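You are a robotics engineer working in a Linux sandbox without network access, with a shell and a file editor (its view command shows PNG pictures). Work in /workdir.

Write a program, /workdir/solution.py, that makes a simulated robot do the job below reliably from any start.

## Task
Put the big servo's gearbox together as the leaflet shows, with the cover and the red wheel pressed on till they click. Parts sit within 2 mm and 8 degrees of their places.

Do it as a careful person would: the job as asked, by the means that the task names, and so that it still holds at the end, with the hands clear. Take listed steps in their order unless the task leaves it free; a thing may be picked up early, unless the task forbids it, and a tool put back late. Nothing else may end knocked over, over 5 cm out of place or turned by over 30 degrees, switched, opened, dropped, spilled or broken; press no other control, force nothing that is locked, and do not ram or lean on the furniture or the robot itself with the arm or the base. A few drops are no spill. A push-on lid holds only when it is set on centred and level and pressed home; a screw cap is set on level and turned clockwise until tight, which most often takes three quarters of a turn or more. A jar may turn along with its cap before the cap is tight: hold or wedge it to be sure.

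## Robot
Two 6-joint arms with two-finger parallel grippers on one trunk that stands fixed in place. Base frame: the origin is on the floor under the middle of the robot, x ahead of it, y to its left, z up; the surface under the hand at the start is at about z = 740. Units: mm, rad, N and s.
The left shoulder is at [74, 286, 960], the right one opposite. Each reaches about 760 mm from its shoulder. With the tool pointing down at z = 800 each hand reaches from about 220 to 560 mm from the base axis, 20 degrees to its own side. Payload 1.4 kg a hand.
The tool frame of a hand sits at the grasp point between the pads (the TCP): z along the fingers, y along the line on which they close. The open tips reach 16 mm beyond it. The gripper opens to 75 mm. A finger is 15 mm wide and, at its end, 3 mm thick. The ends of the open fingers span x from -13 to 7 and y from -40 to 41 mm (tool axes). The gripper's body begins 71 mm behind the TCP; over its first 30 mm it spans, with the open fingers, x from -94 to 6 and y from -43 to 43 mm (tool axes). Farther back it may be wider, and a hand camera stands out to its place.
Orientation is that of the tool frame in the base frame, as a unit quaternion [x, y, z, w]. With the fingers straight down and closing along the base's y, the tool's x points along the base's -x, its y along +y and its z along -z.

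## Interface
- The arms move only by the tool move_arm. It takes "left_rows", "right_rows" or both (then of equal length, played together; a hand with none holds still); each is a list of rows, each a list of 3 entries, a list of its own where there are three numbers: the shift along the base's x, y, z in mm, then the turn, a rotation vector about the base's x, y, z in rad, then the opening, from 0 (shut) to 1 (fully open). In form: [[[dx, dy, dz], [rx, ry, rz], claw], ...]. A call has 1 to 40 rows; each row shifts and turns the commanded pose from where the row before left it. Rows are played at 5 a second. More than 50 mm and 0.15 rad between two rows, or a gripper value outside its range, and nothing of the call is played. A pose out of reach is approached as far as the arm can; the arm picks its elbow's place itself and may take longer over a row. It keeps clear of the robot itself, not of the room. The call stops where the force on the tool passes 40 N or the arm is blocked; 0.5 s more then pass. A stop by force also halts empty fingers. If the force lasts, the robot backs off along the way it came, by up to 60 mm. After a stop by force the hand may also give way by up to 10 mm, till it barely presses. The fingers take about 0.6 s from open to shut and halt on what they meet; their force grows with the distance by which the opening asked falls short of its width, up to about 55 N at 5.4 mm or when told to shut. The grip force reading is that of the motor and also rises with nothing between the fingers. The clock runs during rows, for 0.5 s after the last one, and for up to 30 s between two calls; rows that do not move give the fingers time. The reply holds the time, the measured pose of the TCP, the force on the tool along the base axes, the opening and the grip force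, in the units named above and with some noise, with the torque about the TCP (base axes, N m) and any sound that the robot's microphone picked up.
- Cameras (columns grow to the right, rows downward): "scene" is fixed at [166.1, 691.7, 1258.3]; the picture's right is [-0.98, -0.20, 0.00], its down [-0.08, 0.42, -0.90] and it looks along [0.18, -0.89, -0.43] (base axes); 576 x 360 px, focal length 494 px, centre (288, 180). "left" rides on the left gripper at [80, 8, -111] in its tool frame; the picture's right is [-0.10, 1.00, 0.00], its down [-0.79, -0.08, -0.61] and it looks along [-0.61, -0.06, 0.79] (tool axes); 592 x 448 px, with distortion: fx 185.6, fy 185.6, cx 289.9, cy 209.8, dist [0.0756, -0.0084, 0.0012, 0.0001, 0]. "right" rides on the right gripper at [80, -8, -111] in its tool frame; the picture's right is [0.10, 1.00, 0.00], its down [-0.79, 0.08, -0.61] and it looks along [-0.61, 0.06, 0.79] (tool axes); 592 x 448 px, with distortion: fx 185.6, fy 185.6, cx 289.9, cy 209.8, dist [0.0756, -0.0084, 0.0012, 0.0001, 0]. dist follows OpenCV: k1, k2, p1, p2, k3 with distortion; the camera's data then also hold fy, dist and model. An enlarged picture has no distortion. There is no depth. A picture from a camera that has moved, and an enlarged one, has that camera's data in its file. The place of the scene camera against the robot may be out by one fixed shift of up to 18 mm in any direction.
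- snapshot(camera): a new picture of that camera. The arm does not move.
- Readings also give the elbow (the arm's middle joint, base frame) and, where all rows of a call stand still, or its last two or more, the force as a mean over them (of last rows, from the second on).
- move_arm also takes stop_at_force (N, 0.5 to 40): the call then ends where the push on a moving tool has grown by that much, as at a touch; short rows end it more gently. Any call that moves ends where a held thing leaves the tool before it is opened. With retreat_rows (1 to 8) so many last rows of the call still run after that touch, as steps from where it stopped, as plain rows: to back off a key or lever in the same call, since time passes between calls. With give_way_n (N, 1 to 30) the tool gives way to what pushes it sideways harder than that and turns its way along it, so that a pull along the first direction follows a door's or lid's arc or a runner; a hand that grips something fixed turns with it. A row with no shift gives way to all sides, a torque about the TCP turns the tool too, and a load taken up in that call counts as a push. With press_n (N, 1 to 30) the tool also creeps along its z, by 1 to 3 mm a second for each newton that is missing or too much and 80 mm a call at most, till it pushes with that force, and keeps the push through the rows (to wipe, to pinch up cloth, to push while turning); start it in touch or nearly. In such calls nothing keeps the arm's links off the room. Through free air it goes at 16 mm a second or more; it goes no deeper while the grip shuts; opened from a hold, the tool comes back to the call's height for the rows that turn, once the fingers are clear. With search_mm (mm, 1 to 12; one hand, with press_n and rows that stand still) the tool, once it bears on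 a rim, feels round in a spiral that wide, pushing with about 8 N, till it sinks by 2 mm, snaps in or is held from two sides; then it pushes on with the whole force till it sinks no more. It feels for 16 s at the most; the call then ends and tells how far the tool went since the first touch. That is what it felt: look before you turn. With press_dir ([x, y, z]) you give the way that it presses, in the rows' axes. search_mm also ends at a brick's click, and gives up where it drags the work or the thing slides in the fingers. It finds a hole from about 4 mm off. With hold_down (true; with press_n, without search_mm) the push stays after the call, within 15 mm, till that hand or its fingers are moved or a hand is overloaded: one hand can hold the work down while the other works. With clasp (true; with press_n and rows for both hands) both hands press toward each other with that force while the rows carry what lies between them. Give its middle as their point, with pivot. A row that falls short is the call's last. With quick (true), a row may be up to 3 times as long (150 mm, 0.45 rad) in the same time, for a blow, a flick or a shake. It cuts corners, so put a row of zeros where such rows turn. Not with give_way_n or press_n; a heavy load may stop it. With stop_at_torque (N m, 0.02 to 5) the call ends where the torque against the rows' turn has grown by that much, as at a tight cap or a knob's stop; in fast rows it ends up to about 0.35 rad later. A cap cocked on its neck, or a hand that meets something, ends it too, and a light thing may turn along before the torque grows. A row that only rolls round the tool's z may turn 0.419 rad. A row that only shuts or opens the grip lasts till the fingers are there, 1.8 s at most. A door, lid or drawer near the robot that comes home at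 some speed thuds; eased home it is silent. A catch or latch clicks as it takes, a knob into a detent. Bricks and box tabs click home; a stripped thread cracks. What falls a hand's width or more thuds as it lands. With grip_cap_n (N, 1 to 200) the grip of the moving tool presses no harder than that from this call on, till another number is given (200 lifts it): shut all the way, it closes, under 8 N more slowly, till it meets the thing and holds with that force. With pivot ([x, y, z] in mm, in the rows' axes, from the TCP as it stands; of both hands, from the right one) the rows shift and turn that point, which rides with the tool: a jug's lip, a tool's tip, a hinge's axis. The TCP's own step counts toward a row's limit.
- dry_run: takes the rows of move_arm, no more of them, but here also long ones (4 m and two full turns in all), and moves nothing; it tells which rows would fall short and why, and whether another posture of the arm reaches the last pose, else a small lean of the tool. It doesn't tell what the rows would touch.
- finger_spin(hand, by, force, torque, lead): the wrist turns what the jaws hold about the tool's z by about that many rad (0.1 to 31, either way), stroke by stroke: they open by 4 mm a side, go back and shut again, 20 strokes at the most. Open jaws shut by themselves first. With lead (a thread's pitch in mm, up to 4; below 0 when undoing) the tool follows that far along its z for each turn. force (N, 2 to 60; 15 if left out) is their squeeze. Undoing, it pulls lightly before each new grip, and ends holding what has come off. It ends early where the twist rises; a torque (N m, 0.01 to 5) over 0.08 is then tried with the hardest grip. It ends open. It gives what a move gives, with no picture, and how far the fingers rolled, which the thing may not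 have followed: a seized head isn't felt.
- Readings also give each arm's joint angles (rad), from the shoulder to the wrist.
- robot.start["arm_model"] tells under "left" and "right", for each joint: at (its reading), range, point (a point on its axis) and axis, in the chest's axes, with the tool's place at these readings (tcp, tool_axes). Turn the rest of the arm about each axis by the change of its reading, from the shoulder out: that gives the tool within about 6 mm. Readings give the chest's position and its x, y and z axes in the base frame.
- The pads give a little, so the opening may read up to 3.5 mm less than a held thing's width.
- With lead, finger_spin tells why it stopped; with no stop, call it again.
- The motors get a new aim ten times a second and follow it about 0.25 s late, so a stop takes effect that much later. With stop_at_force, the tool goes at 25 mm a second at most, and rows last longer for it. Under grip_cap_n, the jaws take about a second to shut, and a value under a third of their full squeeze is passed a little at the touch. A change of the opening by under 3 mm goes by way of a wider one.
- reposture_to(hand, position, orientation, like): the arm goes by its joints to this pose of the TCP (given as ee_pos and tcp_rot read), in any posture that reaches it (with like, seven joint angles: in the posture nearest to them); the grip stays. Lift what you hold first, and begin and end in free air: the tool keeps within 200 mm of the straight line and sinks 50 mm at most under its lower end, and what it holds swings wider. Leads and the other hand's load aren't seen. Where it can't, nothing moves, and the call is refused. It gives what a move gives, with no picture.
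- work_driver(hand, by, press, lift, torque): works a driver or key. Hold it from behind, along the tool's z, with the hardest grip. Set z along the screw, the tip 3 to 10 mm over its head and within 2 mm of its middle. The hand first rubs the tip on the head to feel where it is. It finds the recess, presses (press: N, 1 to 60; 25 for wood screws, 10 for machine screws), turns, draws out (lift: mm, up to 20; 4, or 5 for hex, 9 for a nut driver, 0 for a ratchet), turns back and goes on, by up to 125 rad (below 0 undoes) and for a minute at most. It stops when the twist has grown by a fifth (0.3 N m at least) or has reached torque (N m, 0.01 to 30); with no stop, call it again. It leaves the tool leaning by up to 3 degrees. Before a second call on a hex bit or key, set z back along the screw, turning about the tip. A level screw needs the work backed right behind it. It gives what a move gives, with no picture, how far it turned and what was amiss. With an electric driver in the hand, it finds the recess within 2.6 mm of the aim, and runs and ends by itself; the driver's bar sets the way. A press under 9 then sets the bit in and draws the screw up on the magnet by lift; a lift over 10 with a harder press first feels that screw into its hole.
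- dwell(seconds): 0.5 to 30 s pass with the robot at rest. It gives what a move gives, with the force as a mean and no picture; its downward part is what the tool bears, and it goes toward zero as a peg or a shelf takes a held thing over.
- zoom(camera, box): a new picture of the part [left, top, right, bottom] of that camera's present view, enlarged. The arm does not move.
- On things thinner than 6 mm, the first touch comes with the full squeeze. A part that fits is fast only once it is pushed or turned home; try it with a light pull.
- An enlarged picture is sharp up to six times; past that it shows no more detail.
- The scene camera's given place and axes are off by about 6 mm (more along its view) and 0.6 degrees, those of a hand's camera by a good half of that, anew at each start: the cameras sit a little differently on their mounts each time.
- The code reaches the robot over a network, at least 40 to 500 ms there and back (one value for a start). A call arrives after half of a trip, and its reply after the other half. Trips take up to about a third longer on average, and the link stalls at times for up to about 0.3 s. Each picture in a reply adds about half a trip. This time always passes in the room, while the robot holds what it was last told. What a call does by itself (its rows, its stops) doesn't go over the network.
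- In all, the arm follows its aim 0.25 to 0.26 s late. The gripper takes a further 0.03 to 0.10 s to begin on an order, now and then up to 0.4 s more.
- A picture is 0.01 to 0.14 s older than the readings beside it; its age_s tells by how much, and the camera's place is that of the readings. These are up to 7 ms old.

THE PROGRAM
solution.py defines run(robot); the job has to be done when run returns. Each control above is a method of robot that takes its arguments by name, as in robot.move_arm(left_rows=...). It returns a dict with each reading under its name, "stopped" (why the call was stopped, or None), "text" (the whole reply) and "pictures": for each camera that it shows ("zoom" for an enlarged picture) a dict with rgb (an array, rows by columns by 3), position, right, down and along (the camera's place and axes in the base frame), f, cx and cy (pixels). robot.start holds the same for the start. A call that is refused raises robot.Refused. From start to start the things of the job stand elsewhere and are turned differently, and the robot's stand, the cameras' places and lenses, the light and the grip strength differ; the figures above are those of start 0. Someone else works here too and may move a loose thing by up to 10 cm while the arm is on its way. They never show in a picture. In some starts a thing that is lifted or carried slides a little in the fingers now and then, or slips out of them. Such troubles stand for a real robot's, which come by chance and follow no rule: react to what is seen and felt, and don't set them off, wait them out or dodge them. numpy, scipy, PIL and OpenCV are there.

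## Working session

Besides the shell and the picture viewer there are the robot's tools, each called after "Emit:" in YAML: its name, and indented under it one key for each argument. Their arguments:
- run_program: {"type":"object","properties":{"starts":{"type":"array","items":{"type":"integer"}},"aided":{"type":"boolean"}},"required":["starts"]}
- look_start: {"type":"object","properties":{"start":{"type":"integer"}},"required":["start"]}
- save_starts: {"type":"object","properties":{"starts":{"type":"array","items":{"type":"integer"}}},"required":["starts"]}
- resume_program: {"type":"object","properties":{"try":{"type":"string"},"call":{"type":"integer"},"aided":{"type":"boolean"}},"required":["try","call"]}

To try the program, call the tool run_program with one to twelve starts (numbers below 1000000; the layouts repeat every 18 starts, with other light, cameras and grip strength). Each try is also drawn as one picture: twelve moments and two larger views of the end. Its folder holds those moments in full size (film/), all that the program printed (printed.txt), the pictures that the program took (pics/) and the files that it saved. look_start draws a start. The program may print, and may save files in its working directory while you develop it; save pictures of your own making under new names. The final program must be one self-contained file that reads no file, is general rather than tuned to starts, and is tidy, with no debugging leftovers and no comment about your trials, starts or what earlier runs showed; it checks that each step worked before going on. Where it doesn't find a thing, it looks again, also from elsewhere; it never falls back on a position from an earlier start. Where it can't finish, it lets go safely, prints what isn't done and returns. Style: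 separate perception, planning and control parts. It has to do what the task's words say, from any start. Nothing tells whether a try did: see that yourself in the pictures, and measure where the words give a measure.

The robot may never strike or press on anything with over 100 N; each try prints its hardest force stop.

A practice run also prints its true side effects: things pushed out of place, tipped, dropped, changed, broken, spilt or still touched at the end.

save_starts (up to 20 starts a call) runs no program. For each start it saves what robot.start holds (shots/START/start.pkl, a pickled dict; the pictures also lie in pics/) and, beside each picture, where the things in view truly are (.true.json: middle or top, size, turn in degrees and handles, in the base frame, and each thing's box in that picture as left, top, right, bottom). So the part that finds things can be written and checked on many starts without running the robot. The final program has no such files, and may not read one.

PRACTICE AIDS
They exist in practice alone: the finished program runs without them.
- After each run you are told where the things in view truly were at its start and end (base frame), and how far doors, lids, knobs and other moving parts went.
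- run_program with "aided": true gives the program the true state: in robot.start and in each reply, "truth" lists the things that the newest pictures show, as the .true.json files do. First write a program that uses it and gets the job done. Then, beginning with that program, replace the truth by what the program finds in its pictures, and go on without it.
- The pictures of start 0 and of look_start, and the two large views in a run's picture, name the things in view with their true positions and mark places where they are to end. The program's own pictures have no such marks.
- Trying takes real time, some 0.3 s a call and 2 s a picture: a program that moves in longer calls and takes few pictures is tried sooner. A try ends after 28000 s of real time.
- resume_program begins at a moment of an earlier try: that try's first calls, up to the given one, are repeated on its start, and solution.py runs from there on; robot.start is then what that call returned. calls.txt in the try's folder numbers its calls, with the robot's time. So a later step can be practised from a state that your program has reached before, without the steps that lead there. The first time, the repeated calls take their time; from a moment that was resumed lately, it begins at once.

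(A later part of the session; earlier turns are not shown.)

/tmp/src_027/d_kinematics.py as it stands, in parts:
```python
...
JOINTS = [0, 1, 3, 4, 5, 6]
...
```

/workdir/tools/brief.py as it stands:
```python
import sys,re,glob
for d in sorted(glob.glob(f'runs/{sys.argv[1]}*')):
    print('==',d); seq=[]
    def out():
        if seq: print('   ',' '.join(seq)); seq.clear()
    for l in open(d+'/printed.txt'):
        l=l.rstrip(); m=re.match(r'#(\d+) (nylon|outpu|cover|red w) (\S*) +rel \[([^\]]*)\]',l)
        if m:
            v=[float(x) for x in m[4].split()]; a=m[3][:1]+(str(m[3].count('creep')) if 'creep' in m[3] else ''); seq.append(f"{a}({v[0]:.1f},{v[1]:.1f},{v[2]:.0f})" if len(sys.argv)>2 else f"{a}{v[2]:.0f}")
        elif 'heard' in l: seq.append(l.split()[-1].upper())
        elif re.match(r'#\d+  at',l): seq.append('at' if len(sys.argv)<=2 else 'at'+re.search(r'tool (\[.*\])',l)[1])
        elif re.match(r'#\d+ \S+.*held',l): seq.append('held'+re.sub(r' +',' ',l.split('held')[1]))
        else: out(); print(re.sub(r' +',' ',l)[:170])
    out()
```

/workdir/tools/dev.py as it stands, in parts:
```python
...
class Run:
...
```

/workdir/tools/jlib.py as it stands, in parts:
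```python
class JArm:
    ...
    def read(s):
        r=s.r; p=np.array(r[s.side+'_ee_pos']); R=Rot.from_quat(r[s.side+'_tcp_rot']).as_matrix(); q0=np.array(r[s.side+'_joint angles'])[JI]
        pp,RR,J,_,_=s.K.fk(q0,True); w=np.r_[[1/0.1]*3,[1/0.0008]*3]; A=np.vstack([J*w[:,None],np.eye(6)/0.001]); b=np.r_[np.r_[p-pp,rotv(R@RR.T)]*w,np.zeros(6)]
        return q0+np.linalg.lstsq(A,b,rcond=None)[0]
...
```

Emit:
run_program:
  starts: [44,48,49,52,38,39]

```text
start 44: the program ran to its end; ended at 391 s after 232 calls; force stops 0; side effects: none; picture: runs/031_start44/film.png
truly, at the start (base frame, mm): nylon gear middle [483.0, 54.0, 746.0], turned -99.0 degrees; output gear middle [278.0, 78.0, 753.0], turned 64.0 degrees; gear cover middle [362.0, -149.0, 751.0], turned 40.0 degrees; servo wheel middle [329.0, 165.0, 745.0], turned 60.0 degrees; new propeller middle [345.0, -300.0, 746.0], turned 0.0 degrees; spinner nut middle [280.0, -365.0, 755.0], turned -90.0 degrees; leaflet middle [641.0, -2.0, 873.0], turned -84.0 degrees; cracked propeller middle [215.0, -440.0, 746.0], turned -90.0 degrees
truly, at the end (base frame, mm): nylon gear middle [385.0, 29.0, 798.0], turned -86.0 degrees; output gear middle [385.0, 10.0, 806.0], turned 44.0 degrees; gear cover middle [385.0, 20.0, 797.0], turned -90.0 degrees; servo wheel middle [385.0, 10.0, 818.0], turned 30.0 degrees; spinner nut middle [280.0, -365.0, 755.0], turned -90.0 degrees; cracked propeller middle [215.0, -440.0, 746.0], turned -90.0 degrees; new propeller middle [345.0, -300.0, 746.0], turned 0.0 degrees; scrap tray middle [335.0, -645.0, 752.0], turned -90.0 degrees; leaflet middle [634.0, -470.0, 873.0], turned -90.0 degrees
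 2.77  -0.09 -23.93] [-0.8  0.2] w 37.1 0.94
#147 PLAN cover at [256. -31.] yaw -179: left cost 0.5 pitch 0.0 yaw 1->270 
#155  at [256.7 -28.5 737.9] in tool [-5.4  2.8 73.2] 1.00 1.00
#158  at [258.6 -27.1 738. ] in tool [-4.1  1.2 38.1] 0.98 0.99
#161  at [258.4 -26.9 738.2] in tool [-4.6  0.4 24.4] 0.95
#164  at [257.5 -27.9 738.8] in tool [-1.9 -1.6 23.8] 0.98
#168 cover grip,go      F -1 held [  1.48  -0.28 -23.56] [-1.8  0.6] w 37.4 0.97
#171 cover go           rel [-2.44  1.11 96.17] tilt [-0.2 -0.3] yaw -0.5 F -0 held [  1.5   -0.29 -23.54] [-1.8  0.6] w 37.4 0.98 0.97
#174 cover go           rel [ 0.36  0.85 78.2 ] tilt [0.3 0.1] yaw -0.4 F 1 held [  1.6  -0.3 -23.5] [-1.8  0.6] w 37.4 0.91 0.97
#177 cover go           rel [-2.95 -2.52 67.97] tilt [0.2 0.1] yaw -0.1 F 0 held [  1.61  -0.27 -23.51] [-1.9  0.6] w 37.4 0.86 0.97
#179 cover ease         rel [ 1.3   1.37 52.08] tilt [1.8 1.6] yaw -0.1 F 2 held [  1.32  -0.28 -23.61] [-1.8  0.6] w 37.4 0.95 0.98
#181 cover ease         rel [ 0.47  0.2  46.74] tilt [1.8 1.6] yaw -0.1 F 5 held [  1.43  -0.28 -23.51] [-1.7  0.6] w 37.4 0.97 0.90
   #184 text: heard: snap
#190 SEATED cover True t 318 [-0.  -0.1 -0.1  0.  -0.1  0.1] 0.92 1.00
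#190 PLAN red wheel at [331. 164.] yaw -1: left cost 0.2 pitch 0.0 yaw -27->-62 
#195  at [330.3 164.3 735.6] in tool [-3.2  1.9 72.6] 0.92 0.93
#198  at [330.2 164.3 735.8] in tool [-3.2  0.5 31.7] 0.98 0.75
#201  at [329.5 163.9 736.1] in tool [-3.4  0.4 18.9] 0.64
#205 red w grip,go      F -2 held [  3.89  -0.15 -18.97] [0.1 0.1] w 28.6 0.71
#208 red w go           rel [  0.59  -0.33 114.37] tilt [0.2 0.3] yaw -120.3 F -1 held [  3.79  -0.14 -19.06] [0.1 0.1] w 28.6 0.79 0.96
#211 red w go           rel [ 1.81  1.66 95.39] tilt [-0.3  0.4] yaw -119.8 F 0 held [  3.78  -0.13 -19.06] [0.1 0.1] w 28.6 0.84 0.95
#214 red w go           rel [-2.34 -1.5  87.47] tilt [ 0.2 -0.1] yaw -120.2 F 0 held [  3.77  -0.13 -19.07] [0.1 0.1] w 28.6 0.84 0.95
#218 red w creep,creep,creep rel [-2.74 -1.19 87.45] tilt [ 0.2 -0.2] yaw -120.2 F -0 held [  3.77  -0.13 -19.07] [0.1 0.1] w 28.6 0.84 0.95
#221 red w creep,creep  rel [-2.06 -1.82 87.55] tilt [0.2 0. ] yaw -120.3 F 0 held [  3.77  -0.11 -19.07] [0.1 0.1] w 28.6 0.86 0.95
#223 red w ease         rel [ 0.58  0.94 73.86] tilt [-1.5  0.4] yaw -120.2 F 0 held [  3.77  -0.13 -19.06] [0.1 0.1] w 28.6 0.78 0.94
   #224 text: heard: snap
#230 SEATED red wheel True t 384 [-0.1  0.1 -0.3  0.1  0.5 -0.3] 0.90 0.96
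The gearbox is together.

start 48: the program ran to its end; ended at 336 s after 210 calls; force stops 0; side effects: none; picture: runs/031_start48/film.png
truly, at the start (base frame, mm): nylon gear middle [418.0, -94.0, 746.0], turned -107.0 degrees; output gear middle [497.0, -119.0, 753.0], turned 36.0 degrees; gear cover middle [517.0, 16.0, 751.0], turned -72.0 degrees; servo wheel middle [319.0, 40.0, 745.0], turned 172.0 degrees; cracked propeller middle [265.0, -440.0, 746.0], turned -90.0 degrees; spinner nut middle [330.0, -365.0, 755.0], turned -90.0 degrees; scrap tray middle [385.0, -645.0, 752.0], turned -90.0 degrees; new propeller middle [395.0, -300.0, 746.0], turned 0.0 degrees; leaflet middle [680.0, 37.0, 873.0], turned -89.0 degrees
truly, at the end (base frame, mm): nylon gear middle [435.0, 29.0, 798.0], turned -99.0 degrees; output gear middle [435.0, 10.0, 806.0], turned 58.0 degrees; gear cover middle [435.0, 20.0, 797.0], turned -90.0 degrees; servo wheel middle [435.0, 10.0, 818.0], turned 180.0 degrees; cracked propeller middle [265.0, -440.0, 746.0], turned -90.0 degrees; spinner nut middle [330.0, -365.0, 755.0], turned -90.0 degrees; new propeller middle [395.0, -300.0, 746.0], turned 0.0 degrees; scrap tray middle [385.0, -645.0, 752.0], turned -90.0 degrees
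96
#141 cover grip,go      F -2 held [ -2.25   0.15 -24.54] [-20.9  -0.7] w 37.3 0.92
#145 cover go           rel [ 4.14  2.73 82.14] tilt [-3.   0.8] yaw -0.6 F -2 held [ -2.35   0.04 -29.07] [-17.4  -0.5] w 37.2 0.37 0.95 0.98
#148 cover go           rel [ 1.56 -0.06 78.2 ] tilt [0.1 0.1] yaw 0.4 F -1 held [ -2.35   0.04 -29.07] [-17.4  -0.5] w 37.2 0.97 0.97
#151 cover go           rel [ 1.07 -0.9  67.25] tilt [0.5 0.6] yaw -0.2 F -0 held [ -2.33   0.05 -29.07] [-17.4  -0.5] w 37.2 0.94 0.99
#155 cover creep,creep,creep rel [-3.11 -2.54 67.71] tilt [-0.5  0.4] yaw -0.4 F -0 held [ -2.35   0.06 -29.09] [-17.4  -0.5] w 37.2 0.93 0.96
#157 cover creep        rel [-1.69 -3.57 67.66] tilt [-0.1  0.1] yaw -0.2 F 0 held [ -2.35   0.04 -29.08] [-17.4  -0.5] w 37.2 0.94 0.98
#159 cover ease         rel [ 1.29  0.71 50.29] tilt [1.1 1.9] yaw -0.4 F 1 held [ -2.67  -0.01 -29.3 ] [-17.3  -0.4] w 37.2 0.68 0.87 0.98
   #160 text: heard: snap
#161 cover ease         rel [ 0.7   0.18 45.72] tilt [1.  1.9] yaw -0.4 F 2 held [ -2.54   0.07 -29.16] [-17.3  -0.5] w 37.2 0.94 0.97
   #164 text: heard: pop
#167 SEATED cover True t 263 [ 0.1 -0.1 -0.1 -0.1 -0.3 -0.1] 0.95 1.00
#167 PLAN red wheel at [337.  39.] yaw -7: left cost 1.0 pitch -0.24 yaw -43->-37 
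#172  at [334.8  33.5 737.5] in tool [ 3.4 -4.4 69.3] 0.93 0.97
#175  at [334.1  33.1 737.7] in tool [-0.8 -1.6 31.6] 0.96 0.97
#178  at [333.7  32.8 737.6] in tool [-2.8 -0.3 19.8] 0.98
#182 red w grip,go      F -2 held [  3.2   -0.17 -20.23] [-12.9  -0. ] w 28.5 0.99
#185 red w go           rel [ -1.88   1.99 113.34] tilt [ 0.4 -0.1] yaw -90.3 F -1 held [  3.18  -0.15 -20.26] [-12.9  -0. ] w 28.5 0.99 0.94
#188 red w go           rel [ 1.21  1.01 96.79] tilt [-0.   0.3] yaw -89.8 F 1 held [  3.18  -0.16 -20.25] [-12.9  -0. ] w 28.5 0.99 0.95
#191 red w go           rel [ 0.15 -0.43 85.2 ] tilt [-0.4  0.4] yaw -90.4 F 0 held [  3.17  -0.16 -20.26] [-12.9  -0. ] w 28.5 0.98 0.94
#196 red w creep,creep,creep,creep rel [-0.88 -0.97 85.25] tilt [-0.3  0.2] yaw -90.4 F -0 held [  3.16  -0.17 -20.27] [-12.9  -0. ] w 28.5 0.98 0.94
#198 red w ease         rel [ 0.46  0.75 77.15] tilt [-1.1  0.8] yaw -90.3 F 4 held [  3.15  -0.16 -20.26] [-12.9  -0. ] w 28.5 1.00 0.95
#200 red w ease         rel [-0.14 -0.37 72.09] tilt [-1.7  1. ] yaw -90.4 F 3 held [  3.15  -0.15 -20.26] [-12.9  -0. ] w 28.5 0.99 0.92
   #201 text: heard: snap
#207 SEATED red wheel True t 328 [-0.3 -0.3 -0.1  0.4 -0.1 -0.4] 0.91 0.96
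The gearbox is together.

start 49: the program ran to its end; ended at 419 s after 243 calls; force stops 0; side effects: none; picture: runs/031_start49/film.png
truly, at the start (base frame, mm): nylon gear middle [312.0, -20.0, 746.0], turned -38.0 degrees; output gear middle [510.0, -96.0, 753.0], turned -163.0 degrees; gear cover middle [320.0, -167.0, 751.0], turned 76.0 degrees; servo wheel middle [432.0, -252.0, 745.0], turned 0.0 degrees; new propeller middle [395.0, -400.0, 746.0], turned 0.0 degrees; spinner nut middle [330.0, -465.0, 755.0], turned -90.0 degrees; cracked propeller middle [265.0, -540.0, 746.0], turned -90.0 degrees; leaflet middle [665.0, -82.0, 873.0], turned -92.0 degrees
truly, at the end (base frame, mm): nylon gear middle [435.0, -71.0, 798.0], turned -71.0 degrees; output gear middle [435.0, -90.0, 806.0], turned -150.0 degrees; gear cover middle [435.0, -80.0, 797.0], turned -90.0 degrees; servo wheel middle [435.0, -90.0, 818.0], turned 30.0 degrees; spinner nut middle [330.0, -465.0, 755.0], turned -90.0 degrees; new propeller middle [395.0, -400.0, 746.0], turned 0.0 degrees; cracked propeller middle [265.0, -540.0, 746.0], turned -90.0 degrees; scrap tray middle [385.0, -745.0, 752.0], turned -90.0 degrees
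9 cover go           rel [-0.47 -1.9  98.21] tilt [ 0.1 -0.3] yaw 0.1 F -1 held [  2.04   0.25 -25.42] [-0.   0.2] w 37.0 0.96 0.88
#173 cover go           rel [-2.45  1.31 75.98] tilt [-0.3  0.3] yaw -0.4 F 0 held [  2.03   0.24 -25.43] [-0.   0.2] w 37.0 0.95 0.99
#176 cover go           rel [ 1.79 -5.04 71.53] tilt [ 0.1 -0.2] yaw 0.1 F 0 held [  2.06   0.23 -25.44] [-0.   0.2] w 37.0 0.97 0.97
#179 cover creep,creep  rel [ 3.59 -4.03 71.25] tilt [0.6 0.1] yaw 0.1 F -1 held [  2.05   0.24 -25.43] [-0.   0.2] w 37.0 0.97 0.99
#184 cover creep,creep,creep,creep rel [ 2.98 -4.57 71.53] tilt [ 0.4 -0. ] yaw 0.2 F -0 held [  2.06   0.24 -25.43] [-0.   0.2] w 37.0 0.97 0.97
#186 cover ease         rel [-0.95  1.22 52.56] tilt [-1.3  2.1] yaw 0.1 F -0 held [  1.99   0.24 -25.42] [-0.   0.2] w 37.0 0.78 1.00
#188 cover ease         rel [-0.21  0.37 46.03] tilt [-1.3  2.2] yaw -0.0 F 2 held [  2.02   0.22 -25.41] [-0.   0.2] w 37.0 0.98 0.94
   #190 text: heard: snap
   #193 text: heard: pop
#196 SEATED cover True t 334 [ 0.1  0.  -0.3  0.2  0.1 -0.2] 0.93 1.00
#196 PLAN red wheel at [ 431. -252.] yaw -1: right cost 0.0 pitch 0.0 yaw 7->29 
#201  at [ 429.3 -254.6  734.6] in tool [ 0.8 -2.1 76.2] 0.91 0.91
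#204  at [ 429.  -254.5  735.3] in tool [-2.1 -0.4 33.9] 0.94 0.76
#207  at [ 428.8 -254.5  735.4] in tool [-0.8 -0.2 21.6] 0.68
#209  at [ 429.  -254.2  736.2] in tool [-3.2 -0.1 18.3] 0.66
#215  at [ 428.7 -254.2  736.1] in tool [-2.2 -0.  19.5] 0.67
#219 red w grip,go      F -2 held [  2.57   0.24 -19.99] [-0.2 -0.4] w 28.2 0.74
#222 red w go           rel [  2.87  -0.69 115.31] tilt [0.5 0.1] yaw -59.9 F -1 held [  2.54   0.28 -20.01] [-0.2 -0.3] w 28.2 0.90 0.98
#225 red w go           rel [ 1.74  1.04 98.3 ] tilt [-0.1  0. ] yaw -59.9 F 1 held [  2.54   0.25 -20.  ] [-0.2 -0.3] w 28.2 0.92 0.99
#228 red w go           rel [ 2.74 -1.79 88.19] tilt [-0.   0.1] yaw -59.8 F 1 held [  2.54   0.26 -20.01] [-0.2 -0.4] w 28.2 0.93 0.98
#230 red w creep        rel [ 0.81 -2.71 87.95] tilt [-0.1 -0.6] yaw -60.0 F -0 held [  2.54   0.26 -20.01] [-0.2 -0.4] w 28.2 0.95 0.99
#232 red w creep        rel [ 1.72 -2.27 87.95] tilt [-0.1 -0.2] yaw -59.9 F -1 held [  2.53   0.25 -20.01] [-0.2 -0.4] w 28.2 0.95 0.98
#234 red w ease         rel [-0.23  0.78 74.44] tilt [-2.2 -0.2] yaw -60.1 F 1 held [  2.54   0.25 -19.99] [-0.1 -0.4] w 28.2 0.90 0.99
   #235 text: heard: snap
#241 SEATED red wheel True t 413 [ 0.1 -0.3 -0.3  0.4 -0.4 -0. ] 0.99 0.97
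The gearbox is together.

start 52: the program ran to its end; ended at 422 s after 239 calls; force stops 0; side effects: none; picture: runs/031_start52/film.png
truly, at the start (base frame, mm): nylon gear middle [366.0, 12.0, 746.0], turned -93.0 degrees; output gear middle [310.0, 209.0, 753.0], turned 90.0 degrees; gear cover middle [277.0, -41.0, 751.0], turned 111.0 degrees; servo wheel middle [432.0, 41.0, 745.0], turned -154.0 degrees; new propeller middle [345.0, -200.0, 746.0], turned 0.0 degrees; spinner nut middle [280.0, -265.0, 755.0], turned -90.0 degrees; cracked propeller middle [215.0, -340.0, 746.0], turned -90.0 degrees; leaflet middle [640.0, 107.0, 873.0], turned -88.0 degrees
truly, at the end (base frame, mm): output gear middle [385.0, 110.0, 806.0], turned 97.0 degrees; gear cover middle [385.0, 120.0, 798.0], turned -90.0 degrees; servo wheel middle [385.0, 110.0, 818.0], turned -150.0 degrees; cracked propeller middle [215.0, -340.0, 746.0], turned -90.0 degrees; spinner nut middle [280.0, -265.0, 755.0], turned -90.0 degrees; scrap tray middle [335.0, -545.0, 752.0], turned -90.0 degrees; new propeller middle [345.0, -200.0, 746.0], turned 0.0 degrees; plywood rib middle [380.0, -709.0, 763.0], turned -90.0 degrees; leaflet middle [634.0, -370.0, 873.0], turned -90.0 degrees; plywood rib middle [380.0, -735.0, 763.0], turned -90.0 degrees; end rib middle [380.0, -761.0, 763.0], turned -90.0 degrees
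0.4] yaw 0.2 F -1 held [  2.27   0.11 -23.2 ] [-0.4 -0. ] w 37.3 0.90 0.93
#168 cover go           rel [ 1.18 -0.47 80.  ] tilt [ 0. -0.] yaw -0.4 F 1 held [  2.38   0.13 -23.15] [-0.4 -0. ] w 37.3 0.89 0.82
#171 cover go           rel [-0.52 -4.67 67.73] tilt [0.2 0.4] yaw 0.6 F 0 held [  2.29   0.11 -23.2 ] [-0.4 -0. ] w 37.3 0.86 0.85
#176 cover creep,creep,creep,creep rel [-1.99 -5.24 68.07] tilt [-0.1  0.3] yaw 0.5 F -0 held [  2.37   0.09 -23.16] [-0.4 -0. ] w 37.3 0.89 0.84
#178 cover ease         rel [ 0.84  1.43 51.85] tilt [0.9 2.9] yaw 0.3 F 0 held [  2.28   0.1  -23.21] [-0.4 -0. ] w 37.3 0.77 0.98
#180 cover ease         rel [-0.07  0.18 46.51] tilt [0.9 2.8] yaw 0.1 F 7 held [  2.26   0.13 -23.24] [-0.5 -0.1] w 37.3 0.98 0.90
   #183 text: heard: snap
   #186 text: heard: pop
#189 SEATED cover True t 326 [-0.1  0.2  1.2  0.1  0.5 -0. ] 0.84 1.00
#189 PLAN red wheel at [425.  58.] yaw -2: left cost 0.0 pitch 0.0 yaw -34->-29 
#194  at [423.2  53.6 737.7] in tool [-0.6 -2.7 73.1] 0.92 0.93
#197  at [422.4  53.3 737.7] in tool [-3.7  1.3 35.1] 0.96 0.81
#200  at [422.9  54.5 738.1] in tool [-1.5  1.6 22. ] 0.76
#202  at [422.8  54.5 739.4] in tool [-3.   0.1 18.7] 0.73
#206 red w grip,go      F -1 held [  3.48  -0.31 -19.6 ] [0.5 1.1] w 28.1 0.78
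#209 red w go           rel [ -3.88   2.35 111.3 ] tilt [ 0.1 -0.4] yaw -90.7 F 0 held [  3.39  -0.27 -19.68] [0.5 1.1] w 28.2 0.80 0.87
#212 red w go           rel [-3.46 -0.09 98.76] tilt [ 0.2 -0.1] yaw -90.3 F 1 held [  3.38  -0.26 -19.68] [0.5 1.1] w 28.2 0.85 0.86
#215 red w go           rel [-3.2  -0.98 86.69] tilt [ 0.2 -0.2] yaw -90.4 F 1 held [  3.42  -0.28 -19.64] [0.5 1.1] w 28.2 0.89 0.88
#222 red w creep,creep,creep,creep,creep,creep rel [-1.35 -3.04 86.43] tilt [0.7 0.3] yaw -90.3 F -1 held [  3.43  -0.27 -19.64] [0.5 1.1] w 28.2 0.90 0.88
#224 red w creep        rel [-1.41 -2.69 86.37] tilt [0.6 0.3] yaw -90.3 F -0 held [  3.42  -0.29 -19.64] [0.5 1.1] w 28.2 0.88 0.85
#226 red w ease         rel [ 0.65  0.71 75.63] tilt [-1.1  1.3] yaw -90.7 F 1 held [  3.38  -0.3  -19.66] [0.5 1.1] w 28.2 0.82 0.84
#228 red w ease         rel [ 0.72  0.78 75.5 ] tilt [-1.1  1.2] yaw -90.8 F 5 held [  3.37  -0.3  -19.67] [0.5 1.1] w 28.2 0.86 0.85
#230 red w wiggle       rel [-1.23 -0.12 71.7 ] tilt [-1.4  1.1] yaw -90.8 F 1 held [  3.37  -0.3  -19.67] [0.5 1.1] w 28.2 0.71 0.77
   #231 text: heard: snap
#237 SEATED red wheel True t 416 [ 0.2  0.1 -0.7  0.3  0.4 -0.7] 0.93 0.93
The gearbox is together.

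start 38: the program ran to its end; ended at 388 s after 258 calls; force stops 0; side effects: none; picture: runs/031_start38/film.png
truly, at the start (base frame, mm): nylon gear middle [449.0, -1.0, 746.0], turned -82.0 degrees; output gear middle [427.0, -132.0, 753.0], turned 44.0 degrees; gear cover middle [286.0, -46.0, 751.0], turned -3.0 degrees; servo wheel middle [277.0, 43.0, 745.0], turned -145.0 degrees; new propeller middle [345.0, -350.0, 746.0], turned 0.0 degrees; spinner nut middle [280.0, -415.0, 755.0], turned -90.0 degrees; leaflet middle [608.0, -29.0, 873.0], turned -97.0 degrees; cracked propeller middle [215.0, -490.0, 746.0], turned -90.0 degrees
truly, at the end (base frame, mm): nylon gear middle [385.0, -21.0, 798.0], turned -106.0 degrees; output gear middle [385.0, -40.0, 806.0], turned 60.0 degrees; gear cover middle [385.0, -30.0, 797.0], turned -90.0 degrees; servo wheel middle [385.0, -40.0, 818.0], turned -150.0 degrees; spinner nut middle [280.0, -415.0, 755.0], turned -90.0 degrees; new propeller middle [345.0, -350.0, 746.0], turned 0.0 degrees; cracked propeller middle [215.0, -490.0, 746.0], turned -90.0 degrees; scrap tray middle [335.0, -695.0, 752.0], turned -90.0 degrees; leaflet middle [634.0, -520.0, 873.0], turned -90.0 degrees
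ep,creep,creep,creep,creep rel [-3.48 -3.1  71.28] tilt [-0.3 -0. ] yaw -0.1 F -0 held [  0.21  -0.12 -28.64] [-6.1  0.3] w 37.2 0.88 0.97
#189 cover ease         rel [ 0.87  0.78 53.46] tilt [1.5 1.6] yaw -0.1 F 2 held [ -0.02  -0.1  -28.72] [-6.   0.3] w 37.2 0.96 0.93
#191 cover ease         rel [ 0.63  0.73 53.75] tilt [1.4 1.6] yaw -0.2 F 4 held [  0.29  -0.1  -28.54] [-6.1  0.3] w 37.2 0.81 0.94
#193 cover wiggle       rel [ 0.46  2.79 52.48] tilt [1.3 2. ] yaw -0.3 F 4 held [ -0.03  -0.1  -28.71] [-6.   0.3] w 37.2 0.96 0.97
#195 cover ease         rel [ 0.23  2.48 52.2 ] tilt [1.2 2. ] yaw -0.2 F 6 held [ -0.    -0.11 -28.72] [-6.   0.3] w 37.2 0.98 0.95
#197 cover wiggle       rel [ 0.2   0.29 46.65] tilt [1.6 1.9] yaw -0.2 F 5 held [  0.06  -0.1  -28.71] [-6.   0.3] w 37.2 0.95 0.92
   #199 text: heard: snap
#205 SEATED cover True t 302 [ 0.3 -0.1  0.3  0.1 -0.7 -0. ] 0.91 1.00
#205 PLAN red wheel at [278.  38.] yaw -8: right cost 0.0 pitch 0.0 yaw 57->38 
#212  at [278.   38.4 736.9] in tool [-2.3 -1.3 72.9] 0.93 0.90
#215  at [277.   38.1 737.5] in tool [-3.2  0.7 32.2] 0.97 0.84
#218  at [277.1  37.6 737.9] in tool [-4.3  0.3 19.2] 0.78
#222 red w grip,go      F -2 held [  5.23   0.24 -19.92] [ 1.3 -0.5] w 28.8 0.83
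#225 red w go           rel [  4.09   0.5  114.51] tilt [0.7 0.3] yaw -90.0 F -1 held [  5.2    0.25 -19.94] [ 1.4 -0.5] w 28.8 0.91 0.98
#228 red w go           rel [-2.03  1.84 97.34] tilt [-0.1 -0.4] yaw -89.6 F 1 held [  5.2    0.26 -19.92] [ 1.4 -0.5] w 28.8 0.88 0.98
#231 red w go           rel [ 1.4  -1.63 87.68] tilt [ 0.1 -0.2] yaw -90.2 F -0 held [  5.19   0.25 -19.94] [ 1.4 -0.5] w 28.8 0.94 0.98
#240 red w creep,creep,creep,creep,creep,creep,creep,creep rel [ 3.01 -1.98 87.71] tilt [0.  0.2] yaw -90.2 F 0 held [  5.19   0.25 -19.93] [ 1.4 -0.5] w 28.8 0.93 0.98
#243 red w creep,creep  rel [ 1.55 -2.22 88.08] tilt [ 0.1 -0.2] yaw -90.2 F -0 held [  5.18   0.24 -19.93] [ 1.4 -0.5] w 28.8 0.93 0.98
#245 red w ease         rel [-0.99  0.7  76.58] tilt [-1.2 -1.3] yaw -90.3 F 2 held [  5.19   0.24 -19.92] [ 1.4 -0.5] w 28.8 0.90 1.00
#247 red w ease         rel [-1.    0.71 76.53] tilt [-1.2 -1.4] yaw -90.2 F 5 held [  5.19   0.25 -19.92] [ 1.4 -0.5] w 28.8 0.89 0.99
#249 red w wiggle       rel [-0.19 -1.37 71.9 ] tilt [-1.  -1.4] yaw -90.2 F 1 held [  5.18   0.25 -19.93] [ 1.4 -0.5] w 28.8 0.83 0.99
   #250 text: heard: snap
#256 SEATED red wheel True t 382 [ 0.1 -0.1 -0.4  0.1 -0.4 -0.1] 0.97 0.97
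The gearbox is together.

start 39: the program ran to its end; ended at 349 s after 249 calls; force stops 0; side effects: none; picture: runs/031_start39/film.png
truly, at the start (base frame, mm): nylon gear middle [463.0, 45.0, 746.0], turned -131.0 degrees; output gear middle [487.0, 230.0, 753.0], turned 122.0 degrees; gear cover middle [284.0, -7.0, 751.0], turned 2.0 degrees; servo wheel middle [249.0, -81.0, 745.0], turned 23.0 degrees; new propeller middle [345.0, -300.0, 746.0], turned 0.0 degrees; spinner nut middle [280.0, -365.0, 755.0], turned -90.0 degrees; leaflet middle [650.0, 46.0, 873.0], turned -85.0 degrees; cracked propeller middle [215.0, -440.0, 746.0], turned -90.0 degrees
truly, at the end (base frame, mm): nylon gear middle [385.0, 29.0, 798.0], turned -141.0 degrees; output gear middle [385.0, 10.0, 806.0], turned 87.0 degrees; gear cover middle [385.0, 20.0, 797.0], turned -90.0 degrees; servo wheel middle [385.0, 10.0, 818.0], turned 30.0 degrees; spinner nut middle [280.0, -365.0, 755.0], turned -90.0 degrees; cracked propeller middle [215.0, -440.0, 746.0], turned -90.0 degrees; new propeller middle [345.0, -300.0, 746.0], turned 0.0 degrees; scrap tray middle [335.0, -645.0, 752.0], turned -90.0 degrees; leaflet middle [634.0, -470.0, 873.0], turned -90.0 degrees
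 [-6.4  0.4] w 37.1 0.74 0.98
#182 cover creep,creep,creep,creep,creep,creep,creep rel [-2.68 -3.38 68.75] tilt [ 0.4 -0.3] yaw -0.2 F -2 held [  0.32  -0.17 -27.95] [-6.4  0.4] w 37.1 0.76 0.97
#184 cover ease         rel [ 1.5   0.75 54.22] tilt [1.9 1.2] yaw -0.3 F 1 held [ -0.    -0.25 -28.15] [-6.3  0.4] w 37.1 0.74 1.00
#186 cover ease         rel [ 1.65  0.84 53.51] tilt [2.  1.2] yaw -0.2 F 4 held [ -0.05  -0.2  -28.19] [-6.4  0.3] w 37.1 0.75 1.00
#188 cover ease         rel [ 1.56  0.78 53.4 ] tilt [1.9 1.3] yaw -0.3 F 6 held [ -0.07  -0.27 -28.22] [-6.4  0.4] w 37.1 0.73 1.00
#190 cover wiggle       rel [-0.79  1.24 50.4 ] tilt [1.  1.2] yaw 0.0 F 1 held [  0.83  -0.3  -28.76] [-5.7  0.1] w 37.1 0.30 0.81 0.99
   #191 text: heard: snap
#192 cover ease         rel [-0.12  0.39 45.33] tilt [1.2 1.3] yaw 0.1 F 1 held [  0.6   -0.31 -28.86] [-5.6  0.1] w 37.1 0.90 0.96
#198 SEATED cover True t 271 [ 0.   0.  -0.1 -0.  -0.5  0.1] 0.93 1.00
#198 PLAN red wheel at [246. -91.] yaw 5: left cost 0.0 pitch 0.0 yaw -65->-43 
#203  at [236.7 -84.4 738.7] in tool [ 8.7 -6.  71.3] 0.64 0.85
#206  at [236.2 -84.5 738.7] in tool [-1.4 -1.5 34.6] 0.96 0.68
#209  at [236.1 -84.3 738.6] in tool [-2.1 -0.8 21.5] 0.62
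#213  at [236.4 -84.3 740. ] in tool [-3.8  0.  17.7] 0.63
#216  at [236.9 -83.7 739.9] in tool [-3.2  0.1 19.1] 0.61
#220 red w grip,go      F -1 held [  3.55  -0.23 -19.9 ] [0.6 0.2] w 28.5 0.72
#223 red w go           rel [ -0.9   -0.84 114.15] tilt [ 0.3 -0.1] yaw -90.1 F -1 held [  3.47  -0.22 -19.96] [0.6 0.2] w 28.5 0.84 0.96
#226 red w go           rel [ 1.01  1.01 97.08] tilt [-0.   0.1] yaw -90.1 F 1 held [  3.5   -0.21 -19.93] [0.6 0.2] w 28.5 0.87 0.95
#229 red w go           rel [-2.94 -3.21 87.14] tilt [ 0.3 -0.2] yaw -90.2 F -0 held [  3.51  -0.2  -19.93] [0.6 0.2] w 28.5 0.90 0.94
#233 red w creep,creep,creep rel [-2.42 -2.64 87.35] tilt [ 0.1 -0.1] yaw -90.1 F -0 held [  3.49  -0.2  -19.94] [0.6 0.2] w 28.5 0.90 0.95
#236 red w creep,creep  rel [-1.77 -1.9  87.61] tilt [-0.   0.1] yaw -90.1 F 0 held [  3.5   -0.21 -19.93] [0.7 0.2] w 28.5 0.89 0.95
#238 red w ease         rel [ 0.6   0.59 75.9 ] tilt [-1.2  1.1] yaw -90.1 F -0 held [  3.5   -0.21 -19.93] [0.7 0.2] w 28.5 0.85 0.96
#240 red w ease         rel [-0.06 -0.08 71.47] tilt [-1.2  1.2] yaw -90.3 F 3 held [  3.46  -0.2  -19.96] [0.6 0.2] w 28.5 0.82 0.95
   #241 text: heard: snap
#247 SEATED red wheel True t 343 [ 0.1  0.1 -0.3 -0.   0.4 -0.2] 0.91 0.96
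The gearbox is together.
```

```bash
cd /workdir && grep -l pop runs/*/printed.txt; for s in 48:164 49:193 52:186; do d=runs/031_start${s%:*}; n=${s#*:}; echo == $d; awk -v n=$n '$1+0>=n-6 && $1+0<=n+3' $d/calls.txt | cut -c1-200; done; ls runs/031_start52; cat tools/dev.py
```

```text
runs/031_start48/printed.txt
runs/031_start49/printed.txt
runs/031_start52/printed.txt
== runs/031_start48
158 250.9 s move_arm
159 251.2 s zoom
160 253.8 s move_arm
161 254.0 s zoom
162 256.5 s move_arm
163 258.0 s move_arm
164 259.8 s move_arm
165 262.1 s move_arm
166 263.4 s dwell
167 263.6 s zoom
== runs/031_start49
187 321.3 s move_arm
188 321.5 s zoom
189 323.8 s move_arm
190 325.3 s move_arm
191 326.9 s move_arm
192 328.4 s move_arm
193 330.2 s move_arm
194 332.6 s move_arm
195 333.9 s dwell
196 334.1 s zoom
== runs/031_start52
180 311.1 s zoom
181 313.7 s move_arm
182 315.4 s move_arm
183 317.1 s move_arm
184 318.8 s move_arm
185 320.4 s move_arm
186 322.3 s move_arm
187 324.9 s move_arm
188 326.2 s dwell
189 326.6 s zoom
calls.txt
film
film.png
log.pkl
pics
printed.txt
solution.py
state_100.pkl
state_137.pkl
state_189.pkl
state_44.pkl
state_91.pkl
import glob,json,pickle,sys
for _f in sorted(glob.glob('/workdir/src/[a-y]_*.py')): exec(compile(open(_f).read(),_f,'exec'))
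np.set_printoptions(precision=2,suppress=True,linewidth=220)
def loadpic(f):
    d=json.load(open(f[:-4]+'.json')); d['rgb']=cv2.imread(f)[:,:,::-1]; return Picture(d)
def draw(pic,items,s=2,crop=None):
    im=cv2.resize((255*(pic.rgb/255)**0.8).astype(np.uint8)[:,:,::-1],None,fx=s,fy=s,interpolation=cv2.INTER_CUBIC); U=[]
    for k,(S,T,O) in enumerate(items):
        E=Edges(pic,S,T,O); uv=E.seen(T)[0]; U.append(uv)
        for u in uv: cv2.circle(im,tuple(((u+.5)*s-.5).round().astype(int)),1,[(0,255,0),(255,0,255),(0,255,255)][k%3],-1)
    if crop:
        c=(np.vstack(U).mean(0)*s).astype(int); im=np.pad(im,((crop,crop),(crop,crop),(0,0)))[c[1]:c[1]+2*crop,c[0]:c[0]+2*crop]
    return im
def tile(ims,cols,out='/workdir/view/a.png'):
    h=max(i.shape[0] for i in ims); w=max(i.shape[1] for i in ims)
    ims=[np.pad(i,((0,h-i.shape[0]),(0,w-i.shape[1]),(0,0))) for i in ims]; ims+=[ims[0]*0]*(-len(ims)%cols)
    cv2.imwrite(out,np.vstack([np.hstack(ims[i:i+cols]) for i in range(0,len(ims),cols)]))
def dpoints(E,S,S2,eye):
    dP=np.zeros((len(E),3))
    for o in np.unique(E.owner):
        m=E.owner==o; A,B=S[o],S2[o]
        if isinstance(A,Cog):
            a=A.outline(eye,1)[0]; b=B.outline(eye,1)[0]; k=np.linalg.norm(E.points[m][:,None]-a,axis=2).argmin(1); dP[m]=(b-a)[k]; continue
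        if np.allclose(A.points,B.points): continue
        a=A.points[A.ends[:,0]]; b=A.points[A.ends[:,1]]; P=E.points[m][:,None]
        t=np.clip(((P-a)*(b-a)).sum(2)/((b-a)**2).sum(1),0,1); e=np.linalg.norm(a+t[...,None]*(b-a)-P,axis=2).argmin(1); t=t[np.arange(len(e)),e][:,None]
        D=B.points-A.points; dP[m]=D[A.ends[e,0]]*(1-t)+D[A.ends[e,1]]*t
    return dP
def bundle(make,G,free,views,its=8,reach=lambda i:3,sg=1.0,spread=(30,30,30,.1,.1,.1)):
    """views: dicts with pic, T, group (shared pose), arg, others, anchor"""
    G0=dict(G); groups=sorted({v['group'] for v in views}); n=len(free)
    for it in range(its):
        H=np.zeros((n+6*len(groups),)*2); b=np.zeros(len(H)); H[:n,:n]=np.eye(n)/sg**2; b[:n]=np.array([G0[k]-G[k] for k in free])/sg**2*0.1; st=[]; cache={}
        for gi,g in enumerate(groups):
            v=[v for v in views if v['group']==g][0]; W=np.diag(1/np.square(v.get('spread',spread))); sl=slice(n+6*gi,n+6*gi+6); H[sl,sl]+=W; b[sl]+=W@offset(v['T'],v.setdefault('anchor',v['T']))
        for v in views:
            a=v.get('arg'); 
            if a not in cache: cache[a]=(make(G,a),[make({**G,k:G[k]+0.01},a) for k in free])
            S,Sd=cache[a]; T=v['T']; E=Edges(v['pic'],S,T,v.get('others',()),v.get('spacing',1.0)); L=reach(it); tg,nn,s=E.search(T,L)
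            r=((tg-E.seen(T)[0])*nn).sum(1); Jp=E.jacobian(T,nn); J=np.zeros((len(E),len(H))); gi=groups.index(v['group']); J[:,n+6*gi:n+6*gi+6]=Jp
            for j in range(n): J[:,j]=(Jp[:,:3]*dpoints(E,S,Sd[j],inverse(T)[:3,3])).sum(1)/0.01
            sc=max(L/3,0.7); w=(s>2)/(1+(r/sc)**2)**2/sc**2*0.25; H+=J.T@(J*w[:,None]); b+=J.T@(w*r); st.append((np.median(np.abs(r[s>2])),np.mean((s>2)&(np.abs(r)<1.2))))
        d=np.linalg.solve(H,b)
        for k,x in zip(free,d): G[k]=float(G[k]+x)
        for v in views: gi=groups.index(v['group']); v['T']=nudged(v['T'],d[n+6*gi:n+6*gi+6])
    print({k:round(x,2) for k,x in G.items()}); print(np.array(st).T); return G
class Run:
    def __init__(s,d):
        s.d=glob.glob(f'/workdir/runs/{d}*')[0]; s.L=pickle.load(open(s.d+'/log.pkl','rb'))
        f=sorted([x for x in glob.glob(s.d+'/pics/*.png') if not x.split('/')[-1].startswith('000_')],key=lambda x:int(x.split('/')[-1].split('_')[0]))
        calls=[e['call'] for e in s.L if e['kind'] in('zoom','snapshot')]
        s.files=dict(zip(calls,f[-len(calls):])); s.M=[e for e in s.L if e['kind']=='match']
    def pic(s,call): return loadpic(s.files[call])
    def replay(s,e): return s.pic(e['call']),[(solid_of(m,p),T) for m,p,T in e['others']]
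    def overlay(s,call,sc=1.5,crop=None):
        items=[]
        for e in s.M:
            if e['call']==call and e['model']!='fingers': items.append((model_of(e['model']).solids,e['place'],s.replay(e)[1]))
        im=draw(s.pic(call),items,sc,crop if items else None); cv2.putText(im,str(call),(4,16),0,0.6,(0,255,255),1); return im
_SC={}
def solid_of(m,p):
    k=(m,p.tobytes())
    if k not in _SC: _SC[k]=Solid(m,p)
    return _SC[k]
def model_of(name):
    return [m for m in globals().values() if isinstance(m,Model) and m.name==name][0]
```

```bash
cd /workdir && python3 tools/brief.py 031
```

```text
== runs/031_start38
#24 calibrated right [-40. 4. 24. 64. 2. 35. 0. 5. -1. 8. 6. 3.] [377. -37. 739.] 89 n 7
#42 calibrated left [ 19. 3. 7. -40. -45. -113. -6. 0. 2. 1. -6. -2.] [382. -43. 739.] 88 n 12
#42 PLAN nylon gear at [446. -12.] yaw 0: right cost 0.4 pitch -0.12 yaw 17->40
    at
the nylon gear is not where it was
#56 PLAN nylon gear at [447. -87.] yaw 1: right cost 0.0 pitch 0.0 yaw 29->40
    at at at at at held [ -0.08 0.3 -22.32] [-0.3 -1.2] w 7.9 0.77 g92 g79 g68 c768 c269 e60 e54 e51
#108 SEATED nylon gear True t 160 [-0.1 0.1 0.1 0. -0. 0.1] 0.89 0.99
#108 PLAN output gear at [ 418. -150.] yaw 1: right cost 0.0 pitch 0.0 yaw 23->38
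    at at at at at held [ 2.06 0.23 -28.78] [ 0.3 -0.7] w 7.8 0.86 g97 g78 g67 c267 e56 e51
#155 SEATED output gear True t 221 [ 0. -0.4 -0.7 0.3 0.1 -0.5] 0.96 0.96
#155 PLAN cover at [282. -59.] yaw 175: left cost 0.7 pitch -0.12 yaw 355->268
    at at at held [ 0.53 -0.33 -24.61] [-7.5 0.8] w 37.3 0.92 g93 g80 g72 c571 e53 e54 w52 e52 w47 SNAP
#205 SEATED cover True t 302 [ 0.3 -0.1 0.3 0.1 -0.7 -0. ] 0.91 1.00
#205 PLAN red wheel at [278. 38.] yaw -8: right cost 0.0 pitch 0.0 yaw 57->38
    at at at held [ 5.23 0.24 -19.92] [ 1.3 -0.5] w 28.8 0.83 g115 g97 g88 c888 c288 e77 e77 w72 SNAP
#256 SEATED red wheel True t 382 [ 0.1 -0.1 -0.4 0.1 -0.4 -0.1] 0.97 0.97
The gearbox is together.
== runs/031_start39
#26 calibrated left [ 18. -3. 17. 18. 20. -17. 4. 1. -3. 3. -3. -6.] [374. 15. 739.] 89 n 6
#44 calibrated right [ 31. -16. 51. -14. 86. -44. -2. 4. 4. 3. 5. 6.] [376. 17. 740.] 89 n 11
#44 PLAN nylon gear at [452. 43.] yaw 0: left cost 0.2 pitch -0.12 yaw -33->-41
    at at at at held [ -1.54 -0.11 -22.9 ] [-7.5 0.1] w 7.8 0.74 g97 g79 g70 c169 e57 e51
#91 SEATED nylon gear True t 134 [ 0.2 -0.2 -0.3 -0. -0. 0.1] 0.98 0.98
#91 PLAN output gear at [480. 227.] yaw 0: left cost 0.0 pitch 0.0 yaw -10->-43
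the output gear is not where it was
#100 PLAN output gear at [404. 261.] yaw 1: left cost 0.0 pitch 0.0 yaw -6->-43
    at at at at at held [ 2.05 -0.18 -28.78] [0.7 0.1] w 7.4 0.90 g96 g78 g70 c270 c170 e55 e51
#146 SEATED output gear True t 202 [-0.2 -0.4 -0.6 0.2 -0.2 -0.3] 0.92 0.97
#146 PLAN cover at [282. -20.] yaw -179: left cost 0.8 pitch -0.12 yaw 1->269
    at at at at held [ 0.21 -0.15 -28.01] [-6.4 0.4] w 37.1 0.93 g98 g79 g69 c769 e54 e54 e53 w50 SNAP e45
#198 SEATED cover True t 271 [ 0. 0. -0.1 -0. -0.5 0.1] 0.93 1.00
#198 PLAN red wheel at [246. -91.] yaw 5: left cost 0.0 pitch 0.0 yaw -65->-43
    at at at at at held [ 3.55 -0.23 -19.9 ] [0.6 0.2] w 28.5 0.72 g114 g97 g87 c387 c288 e76 e71 SNAP
#247 SEATED red wheel True t 343 [ 0.1 0.1 -0.3 -0. 0.4 -0.2] 0.91 0.96
The gearbox is together.
== runs/031_start44
#23 calibrated left [-10. 2. 6. -9. 1. -6. -2. 5. 1. -1. 1. 2.] [389. 21. 739.] 90 n 6
#41 calibrated right [ -7. -15. 38. -22. 13. 11. -0. 0. -7. 7. -4. -3.] [386. 18. 740.] 90 n 11
#41 PLAN nylon gear at [482. 52.] yaw 0: left cost 0.7 pitch -0.12 yaw -50->-40
    at at at held [ 2.5 -0.15 -23.22] [-6.2 0.5] w 7.5 0.57 g97 g80 g68 e56 e51
#75 SEATED nylon gear True t 136 [ 0.1 0.3 -0.1 -0. 0. -1. ] 0.90 0.99
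#75 PLAN output gear at [280. 78.] yaw -13: left cost 0.1 pitch 0.0 yaw -45->-62
    at at at held [ 3.08 -0.01 -29.05] [ 0.3 -0.4] w 7.4 0.91 g97 g78 g68 c368 c469 e57 e51
#116 SEATED output gear True t 192 [-0.2 0.2 -0.7 0.2 -0.3 -0.3] 0.79 0.95
#124 PLAN cover at [ 360. -157.] yaw -141: right cost 9.7 pitch 0.0 yaw 39->360 RELAY [258. -26.] 180
    at at at held [ 2.77 -0.09 -23.93] [-0.8 0.2] w 37.1 0.94
#147 PLAN cover at [256. -31.] yaw -179: left cost 0.5 pitch 0.0 yaw 1->270
    at at at at held [ 1.48 -0.28 -23.56] [-1.8 0.6] w 37.4 0.97 g96 g78 g68 e52 e47 SNAP
#190 SEATED cover True t 318 [-0. -0.1 -0.1 0. -0.1 0.1] 0.92 1.00
#190 PLAN red wheel at [331. 164.] yaw -1: left cost 0.2 pitch 0.0 yaw -27->-62
    at at at held [ 3.89 -0.15 -18.97] [0.1 0.1] w 28.6 0.71 g114 g95 g87 c387 c288 e74 SNAP
#230 SEATED red wheel True t 384 [-0.1 0.1 -0.3 0.1 0.5 -0.3] 0.90 0.96
The gearbox is together.
== runs/031_start48
#26 calibrated left [ 1. 11. -15. -63. -4. -36. 1. 3. 2. 6. -6. -4.] [454. 15. 739.] 89 n 7
#44 calibrated right [-43. 6. -2. -28. -4. 82. -2. 3. 2. 3. 3. 0.] [453. 13. 739.] 89 n 12
#44 PLAN nylon gear at [ 433. -102.] yaw 0: right cost 1.4 pitch -0.24 yaw 28->39
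    at at at held [ 1.03 0.18 -23.6 ] [-13.3 -0.1] w 7.8 0.82 g98 g81 g70 c370 c170 e60 e53
#82 SEATED nylon gear True t 136 [-0. 0.1 -0.1 0. -0. 0.2] 0.97 1.00
#82 PLAN output gear at [ 511. -124.] yaw -0: right cost 1.0 pitch -0.24 yaw 21->38
    at at at at held [ -2.43 0.29 -28.74] [-13.1 -0.7] w 7.4 0.90 g95 g78 g68 e57 e52
#121 SEATED output gear True t 191 [-0. -0.4 0. -0.3 -0.1 2.6] 0.98 0.99
#121 PLAN cover at [532. 12.] yaw 107: left cost 5.0 pitch -0.36 yaw 287->269
    at at at at held [ -2.25 0.15 -24.54] [-20.9 -0.7] w 37.3 0.92 g82 g78 g67 c368 c168 e50 SNAP e46 POP
#167 SEATED cover True t 263 [ 0.1 -0.1 -0.1 -0.1 -0.3 -0.1] 0.95 1.00
#167 PLAN red wheel at [337. 39.] yaw -7: left cost 1.0 pitch -0.24 yaw -43->-37
    at at at held [ 3.2 -0.17 -20.23] [-12.9 -0. ] w 28.5 0.99 g113 g97 g85 c485 e77 e72 SNAP
#207 SEATED red wheel True t 328 [-0.3 -0.3 -0.1 0.4 -0.1 -0.4] 0.91 0.96
The gearbox is together.
== runs/031_start49
#24 calibrated right [-8. -1. 10. 5. -4. 7. -1. 5. 3. 1. 3. 0.] [434. -78. 740.] 91 n 7
#44 calibrated left [-13. 5. 9. 3. -8. -58. -2. 1. 5. 5. -1. -1.] [435. -79. 739.] 90 n 12
#44 PLAN nylon gear at [312. -22.] yaw -1: right cost 0.1 pitch 0.0 yaw 48->11
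    at at at held [ 3.08 0.21 -22.72] [ 0.3 -0.5] w 8.2 0.79 g99 g78 g68 c167 e56 e52
#80 SEATED nylon gear True t 135 [-0.2 0.2 0.5 0.1 0.1 0.2] 0.97 1.00
#80 PLAN output gear at [510. -97.] yaw 0: right cost 0.7 pitch 0.0 yaw -76->29
the output gear is not where it was
#89 PLAN output gear at [ 476. -182.] yaw 0: right cost 0.0 pitch 0.0 yaw 16->29
    at at at held [ 2.99 0.13 -29.52] [ 0.2 -0.3] w 7.4 0.92 g93 g79 g69 e57 e51
#120 SEATED output gear True t 202 [ 0.3 -0.1 -0.7 0.3 0.1 0. ] 0.96 0.96
#128 PLAN cover at [ 321. -168.] yaw -104: right cost 10.7 pitch 0.0 yaw 76->315 RELAY [280. -38.] 135
    at at at held [ 2.85 0.22 -23.63] [-0.2 -0.2] w 37.5 0.99
#151 PLAN cover at [274. -40.] yaw 135: right cost 1.0 pitch 0.0 yaw 135->90
    at at at held [ 2.04 0.11 -25.42] [-0.1 0.3] w 37.0 1.00 g98 g76 g72 c271 c472 e53 e46 SNAP POP
#196 SEATED cover True t 334 [ 0.1 0. -0.3 0.2 0.1 -0.2] 0.93 1.00
#196 PLAN red wheel at [ 431. -252.] yaw -1: right cost 0.0 pitch 0.0 yaw 7->29
    at at at at at held [ 2.57 0.24 -19.99] [-0.2 -0.4] w 28.2 0.74 g115 g98 g88 c188 c188 e74 SNAP
#241 SEATED red wheel True t 413 [ 0.1 -0.3 -0.3 0.4 -0.4 -0. ] 0.99 0.97
The gearbox is together.
== runs/031_start52
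#26 calibrated left [-20. -8. 20. 57. 62. 20. -6. 2. -2. 8. -4. 1.] [374. 135. 741.] 91 n 7
#44 calibrated right [23. 9. -3. -3. 0. -3. 2. -1. 6. 8. 1. -2.] [374. 134. 741.] 92 n 12
#44 PLAN nylon gear at [360. 26.] yaw -0: left cost 0.0 pitch 0.0 yaw -42->-27
    at at at held [ 2.16 -0.01 -22.09] [-0.2 -0.2] w 8.1 0.68 g95 g79 g64 c364 c864 e56 e51
#91 SEATED nylon gear True t 163 [ 0. 0.3 0.4 -0. -0.1 0.1] 0.89 0.98
#91 PLAN output gear at [299. 221.] yaw 8: left cost 0.0 pitch 0.0 yaw -18->-29
the output gear is not where it was
#100 PLAN output gear at [223. 187.] yaw -3: left cost 0.0 pitch 0.0 yaw -35->-29
    at at at held [ 4.12 -0.04 -30.46] [0.2 0. ] w 7.3 0.87 g97 g80 g67 c167 c367 e57 e51
#137 SEATED output gear True t 241 [ 0.1 -0.4 -0.4 0.3 -0.2 2.1] 0.91 0.91
#137 PLAN cover at [273. -36.] yaw -67: left cost 5.3 pitch 0.0 yaw -67->92
    at at at at at held [ 2.35 -0.04 -23.17] [-0.4 -0. ] w 37.3 0.95 g96 g80 g68 c468 e52 e47 SNAP POP
#189 SEATED cover True t 326 [-0.1 0.2 1.2 0.1 0.5 -0. ] 0.84 1.00
#189 PLAN red wheel at [425. 58.] yaw -2: left cost 0.0 pitch 0.0 yaw -34->-29
    at at at at held [ 3.48 -0.31 -19.6 ] [0.5 1.1] w 28.1 0.78 g111 g99 g87 c686 c186 e76 e76 w72 SNAP
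#237 SEATED red wheel True t 416 [ 0.2 0.1 -0.7 0.3 0.4 -0.7] 0.93 0.93
The gearbox is together.
```

```bash
cd /workdir && cat > /tmp/a.py <<'E'
exec(open('/workdir/tools/dev.py').read())
for r,a,b in (('031_start48',159,167),('031_start49',187,196),('031_start52',179,189),('031_start44',180,190),('031_start38',196,205),('031_start39',189,198)):
    R=Run(r); print('==',r)
    for e in R.L:
        if e['kind'] in('move_arm','dwell','zoom') and a<=e['call']<=b:
            rp=e['reply']; side='left' if e['kind']!='move_arm' and 'side' not in dir() else ([k[:-5] for k in e['kw'] if k.endswith('_rows')] or [side])[0]
            rows=e['kw'].get(side+'_rows')
            print(e['call'],e['kind'][:4],rp.get(side+'_ee_pos'),np.round(rp[side+'_joint angles'],3)[JOINTS],'F',rp[side+'_wrist_force'],rp[side+'_ft_torque'],rp[side+'_grip_width'],rp[side+'_grasp_force'],rp.get('heard'), '' if rows is None else (np.sum([x[0] for x in rows],0).round(1),np.sum([x[1] for x in rows],0).round(3),len(rows)))
R=Run('031_start48')
print([e for e in R.L if e['kind']=='move_arm' and e['call']==164][0]['reply']['text'])
E
python3 /tmp/a.py
```

```text
== 031_start48Traceback (most recent call last):
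  File "/tmp/a.py", line 8, in <module>
    print(e['call'],e['kind'][:4],rp.get(side+'_ee_pos'),np.round(rp[side+'_joint angles'],3)[JOINTS],'F',rp[side+'_wrist_force'],rp[side+'_ft_torque'],rp[side+'_grip_width'],rp[side+'_grasp_force'],rp.get('heard'), '' if rows is None else (np.sum([x[0] for x in rows],0).round(1),np.sum([x[1] for x in rows],0).round(3),len(rows)))
                                                                  ~~^^^^^^^^^^^^^^^^^^^^^^
KeyError: 'left_joint angles'
```

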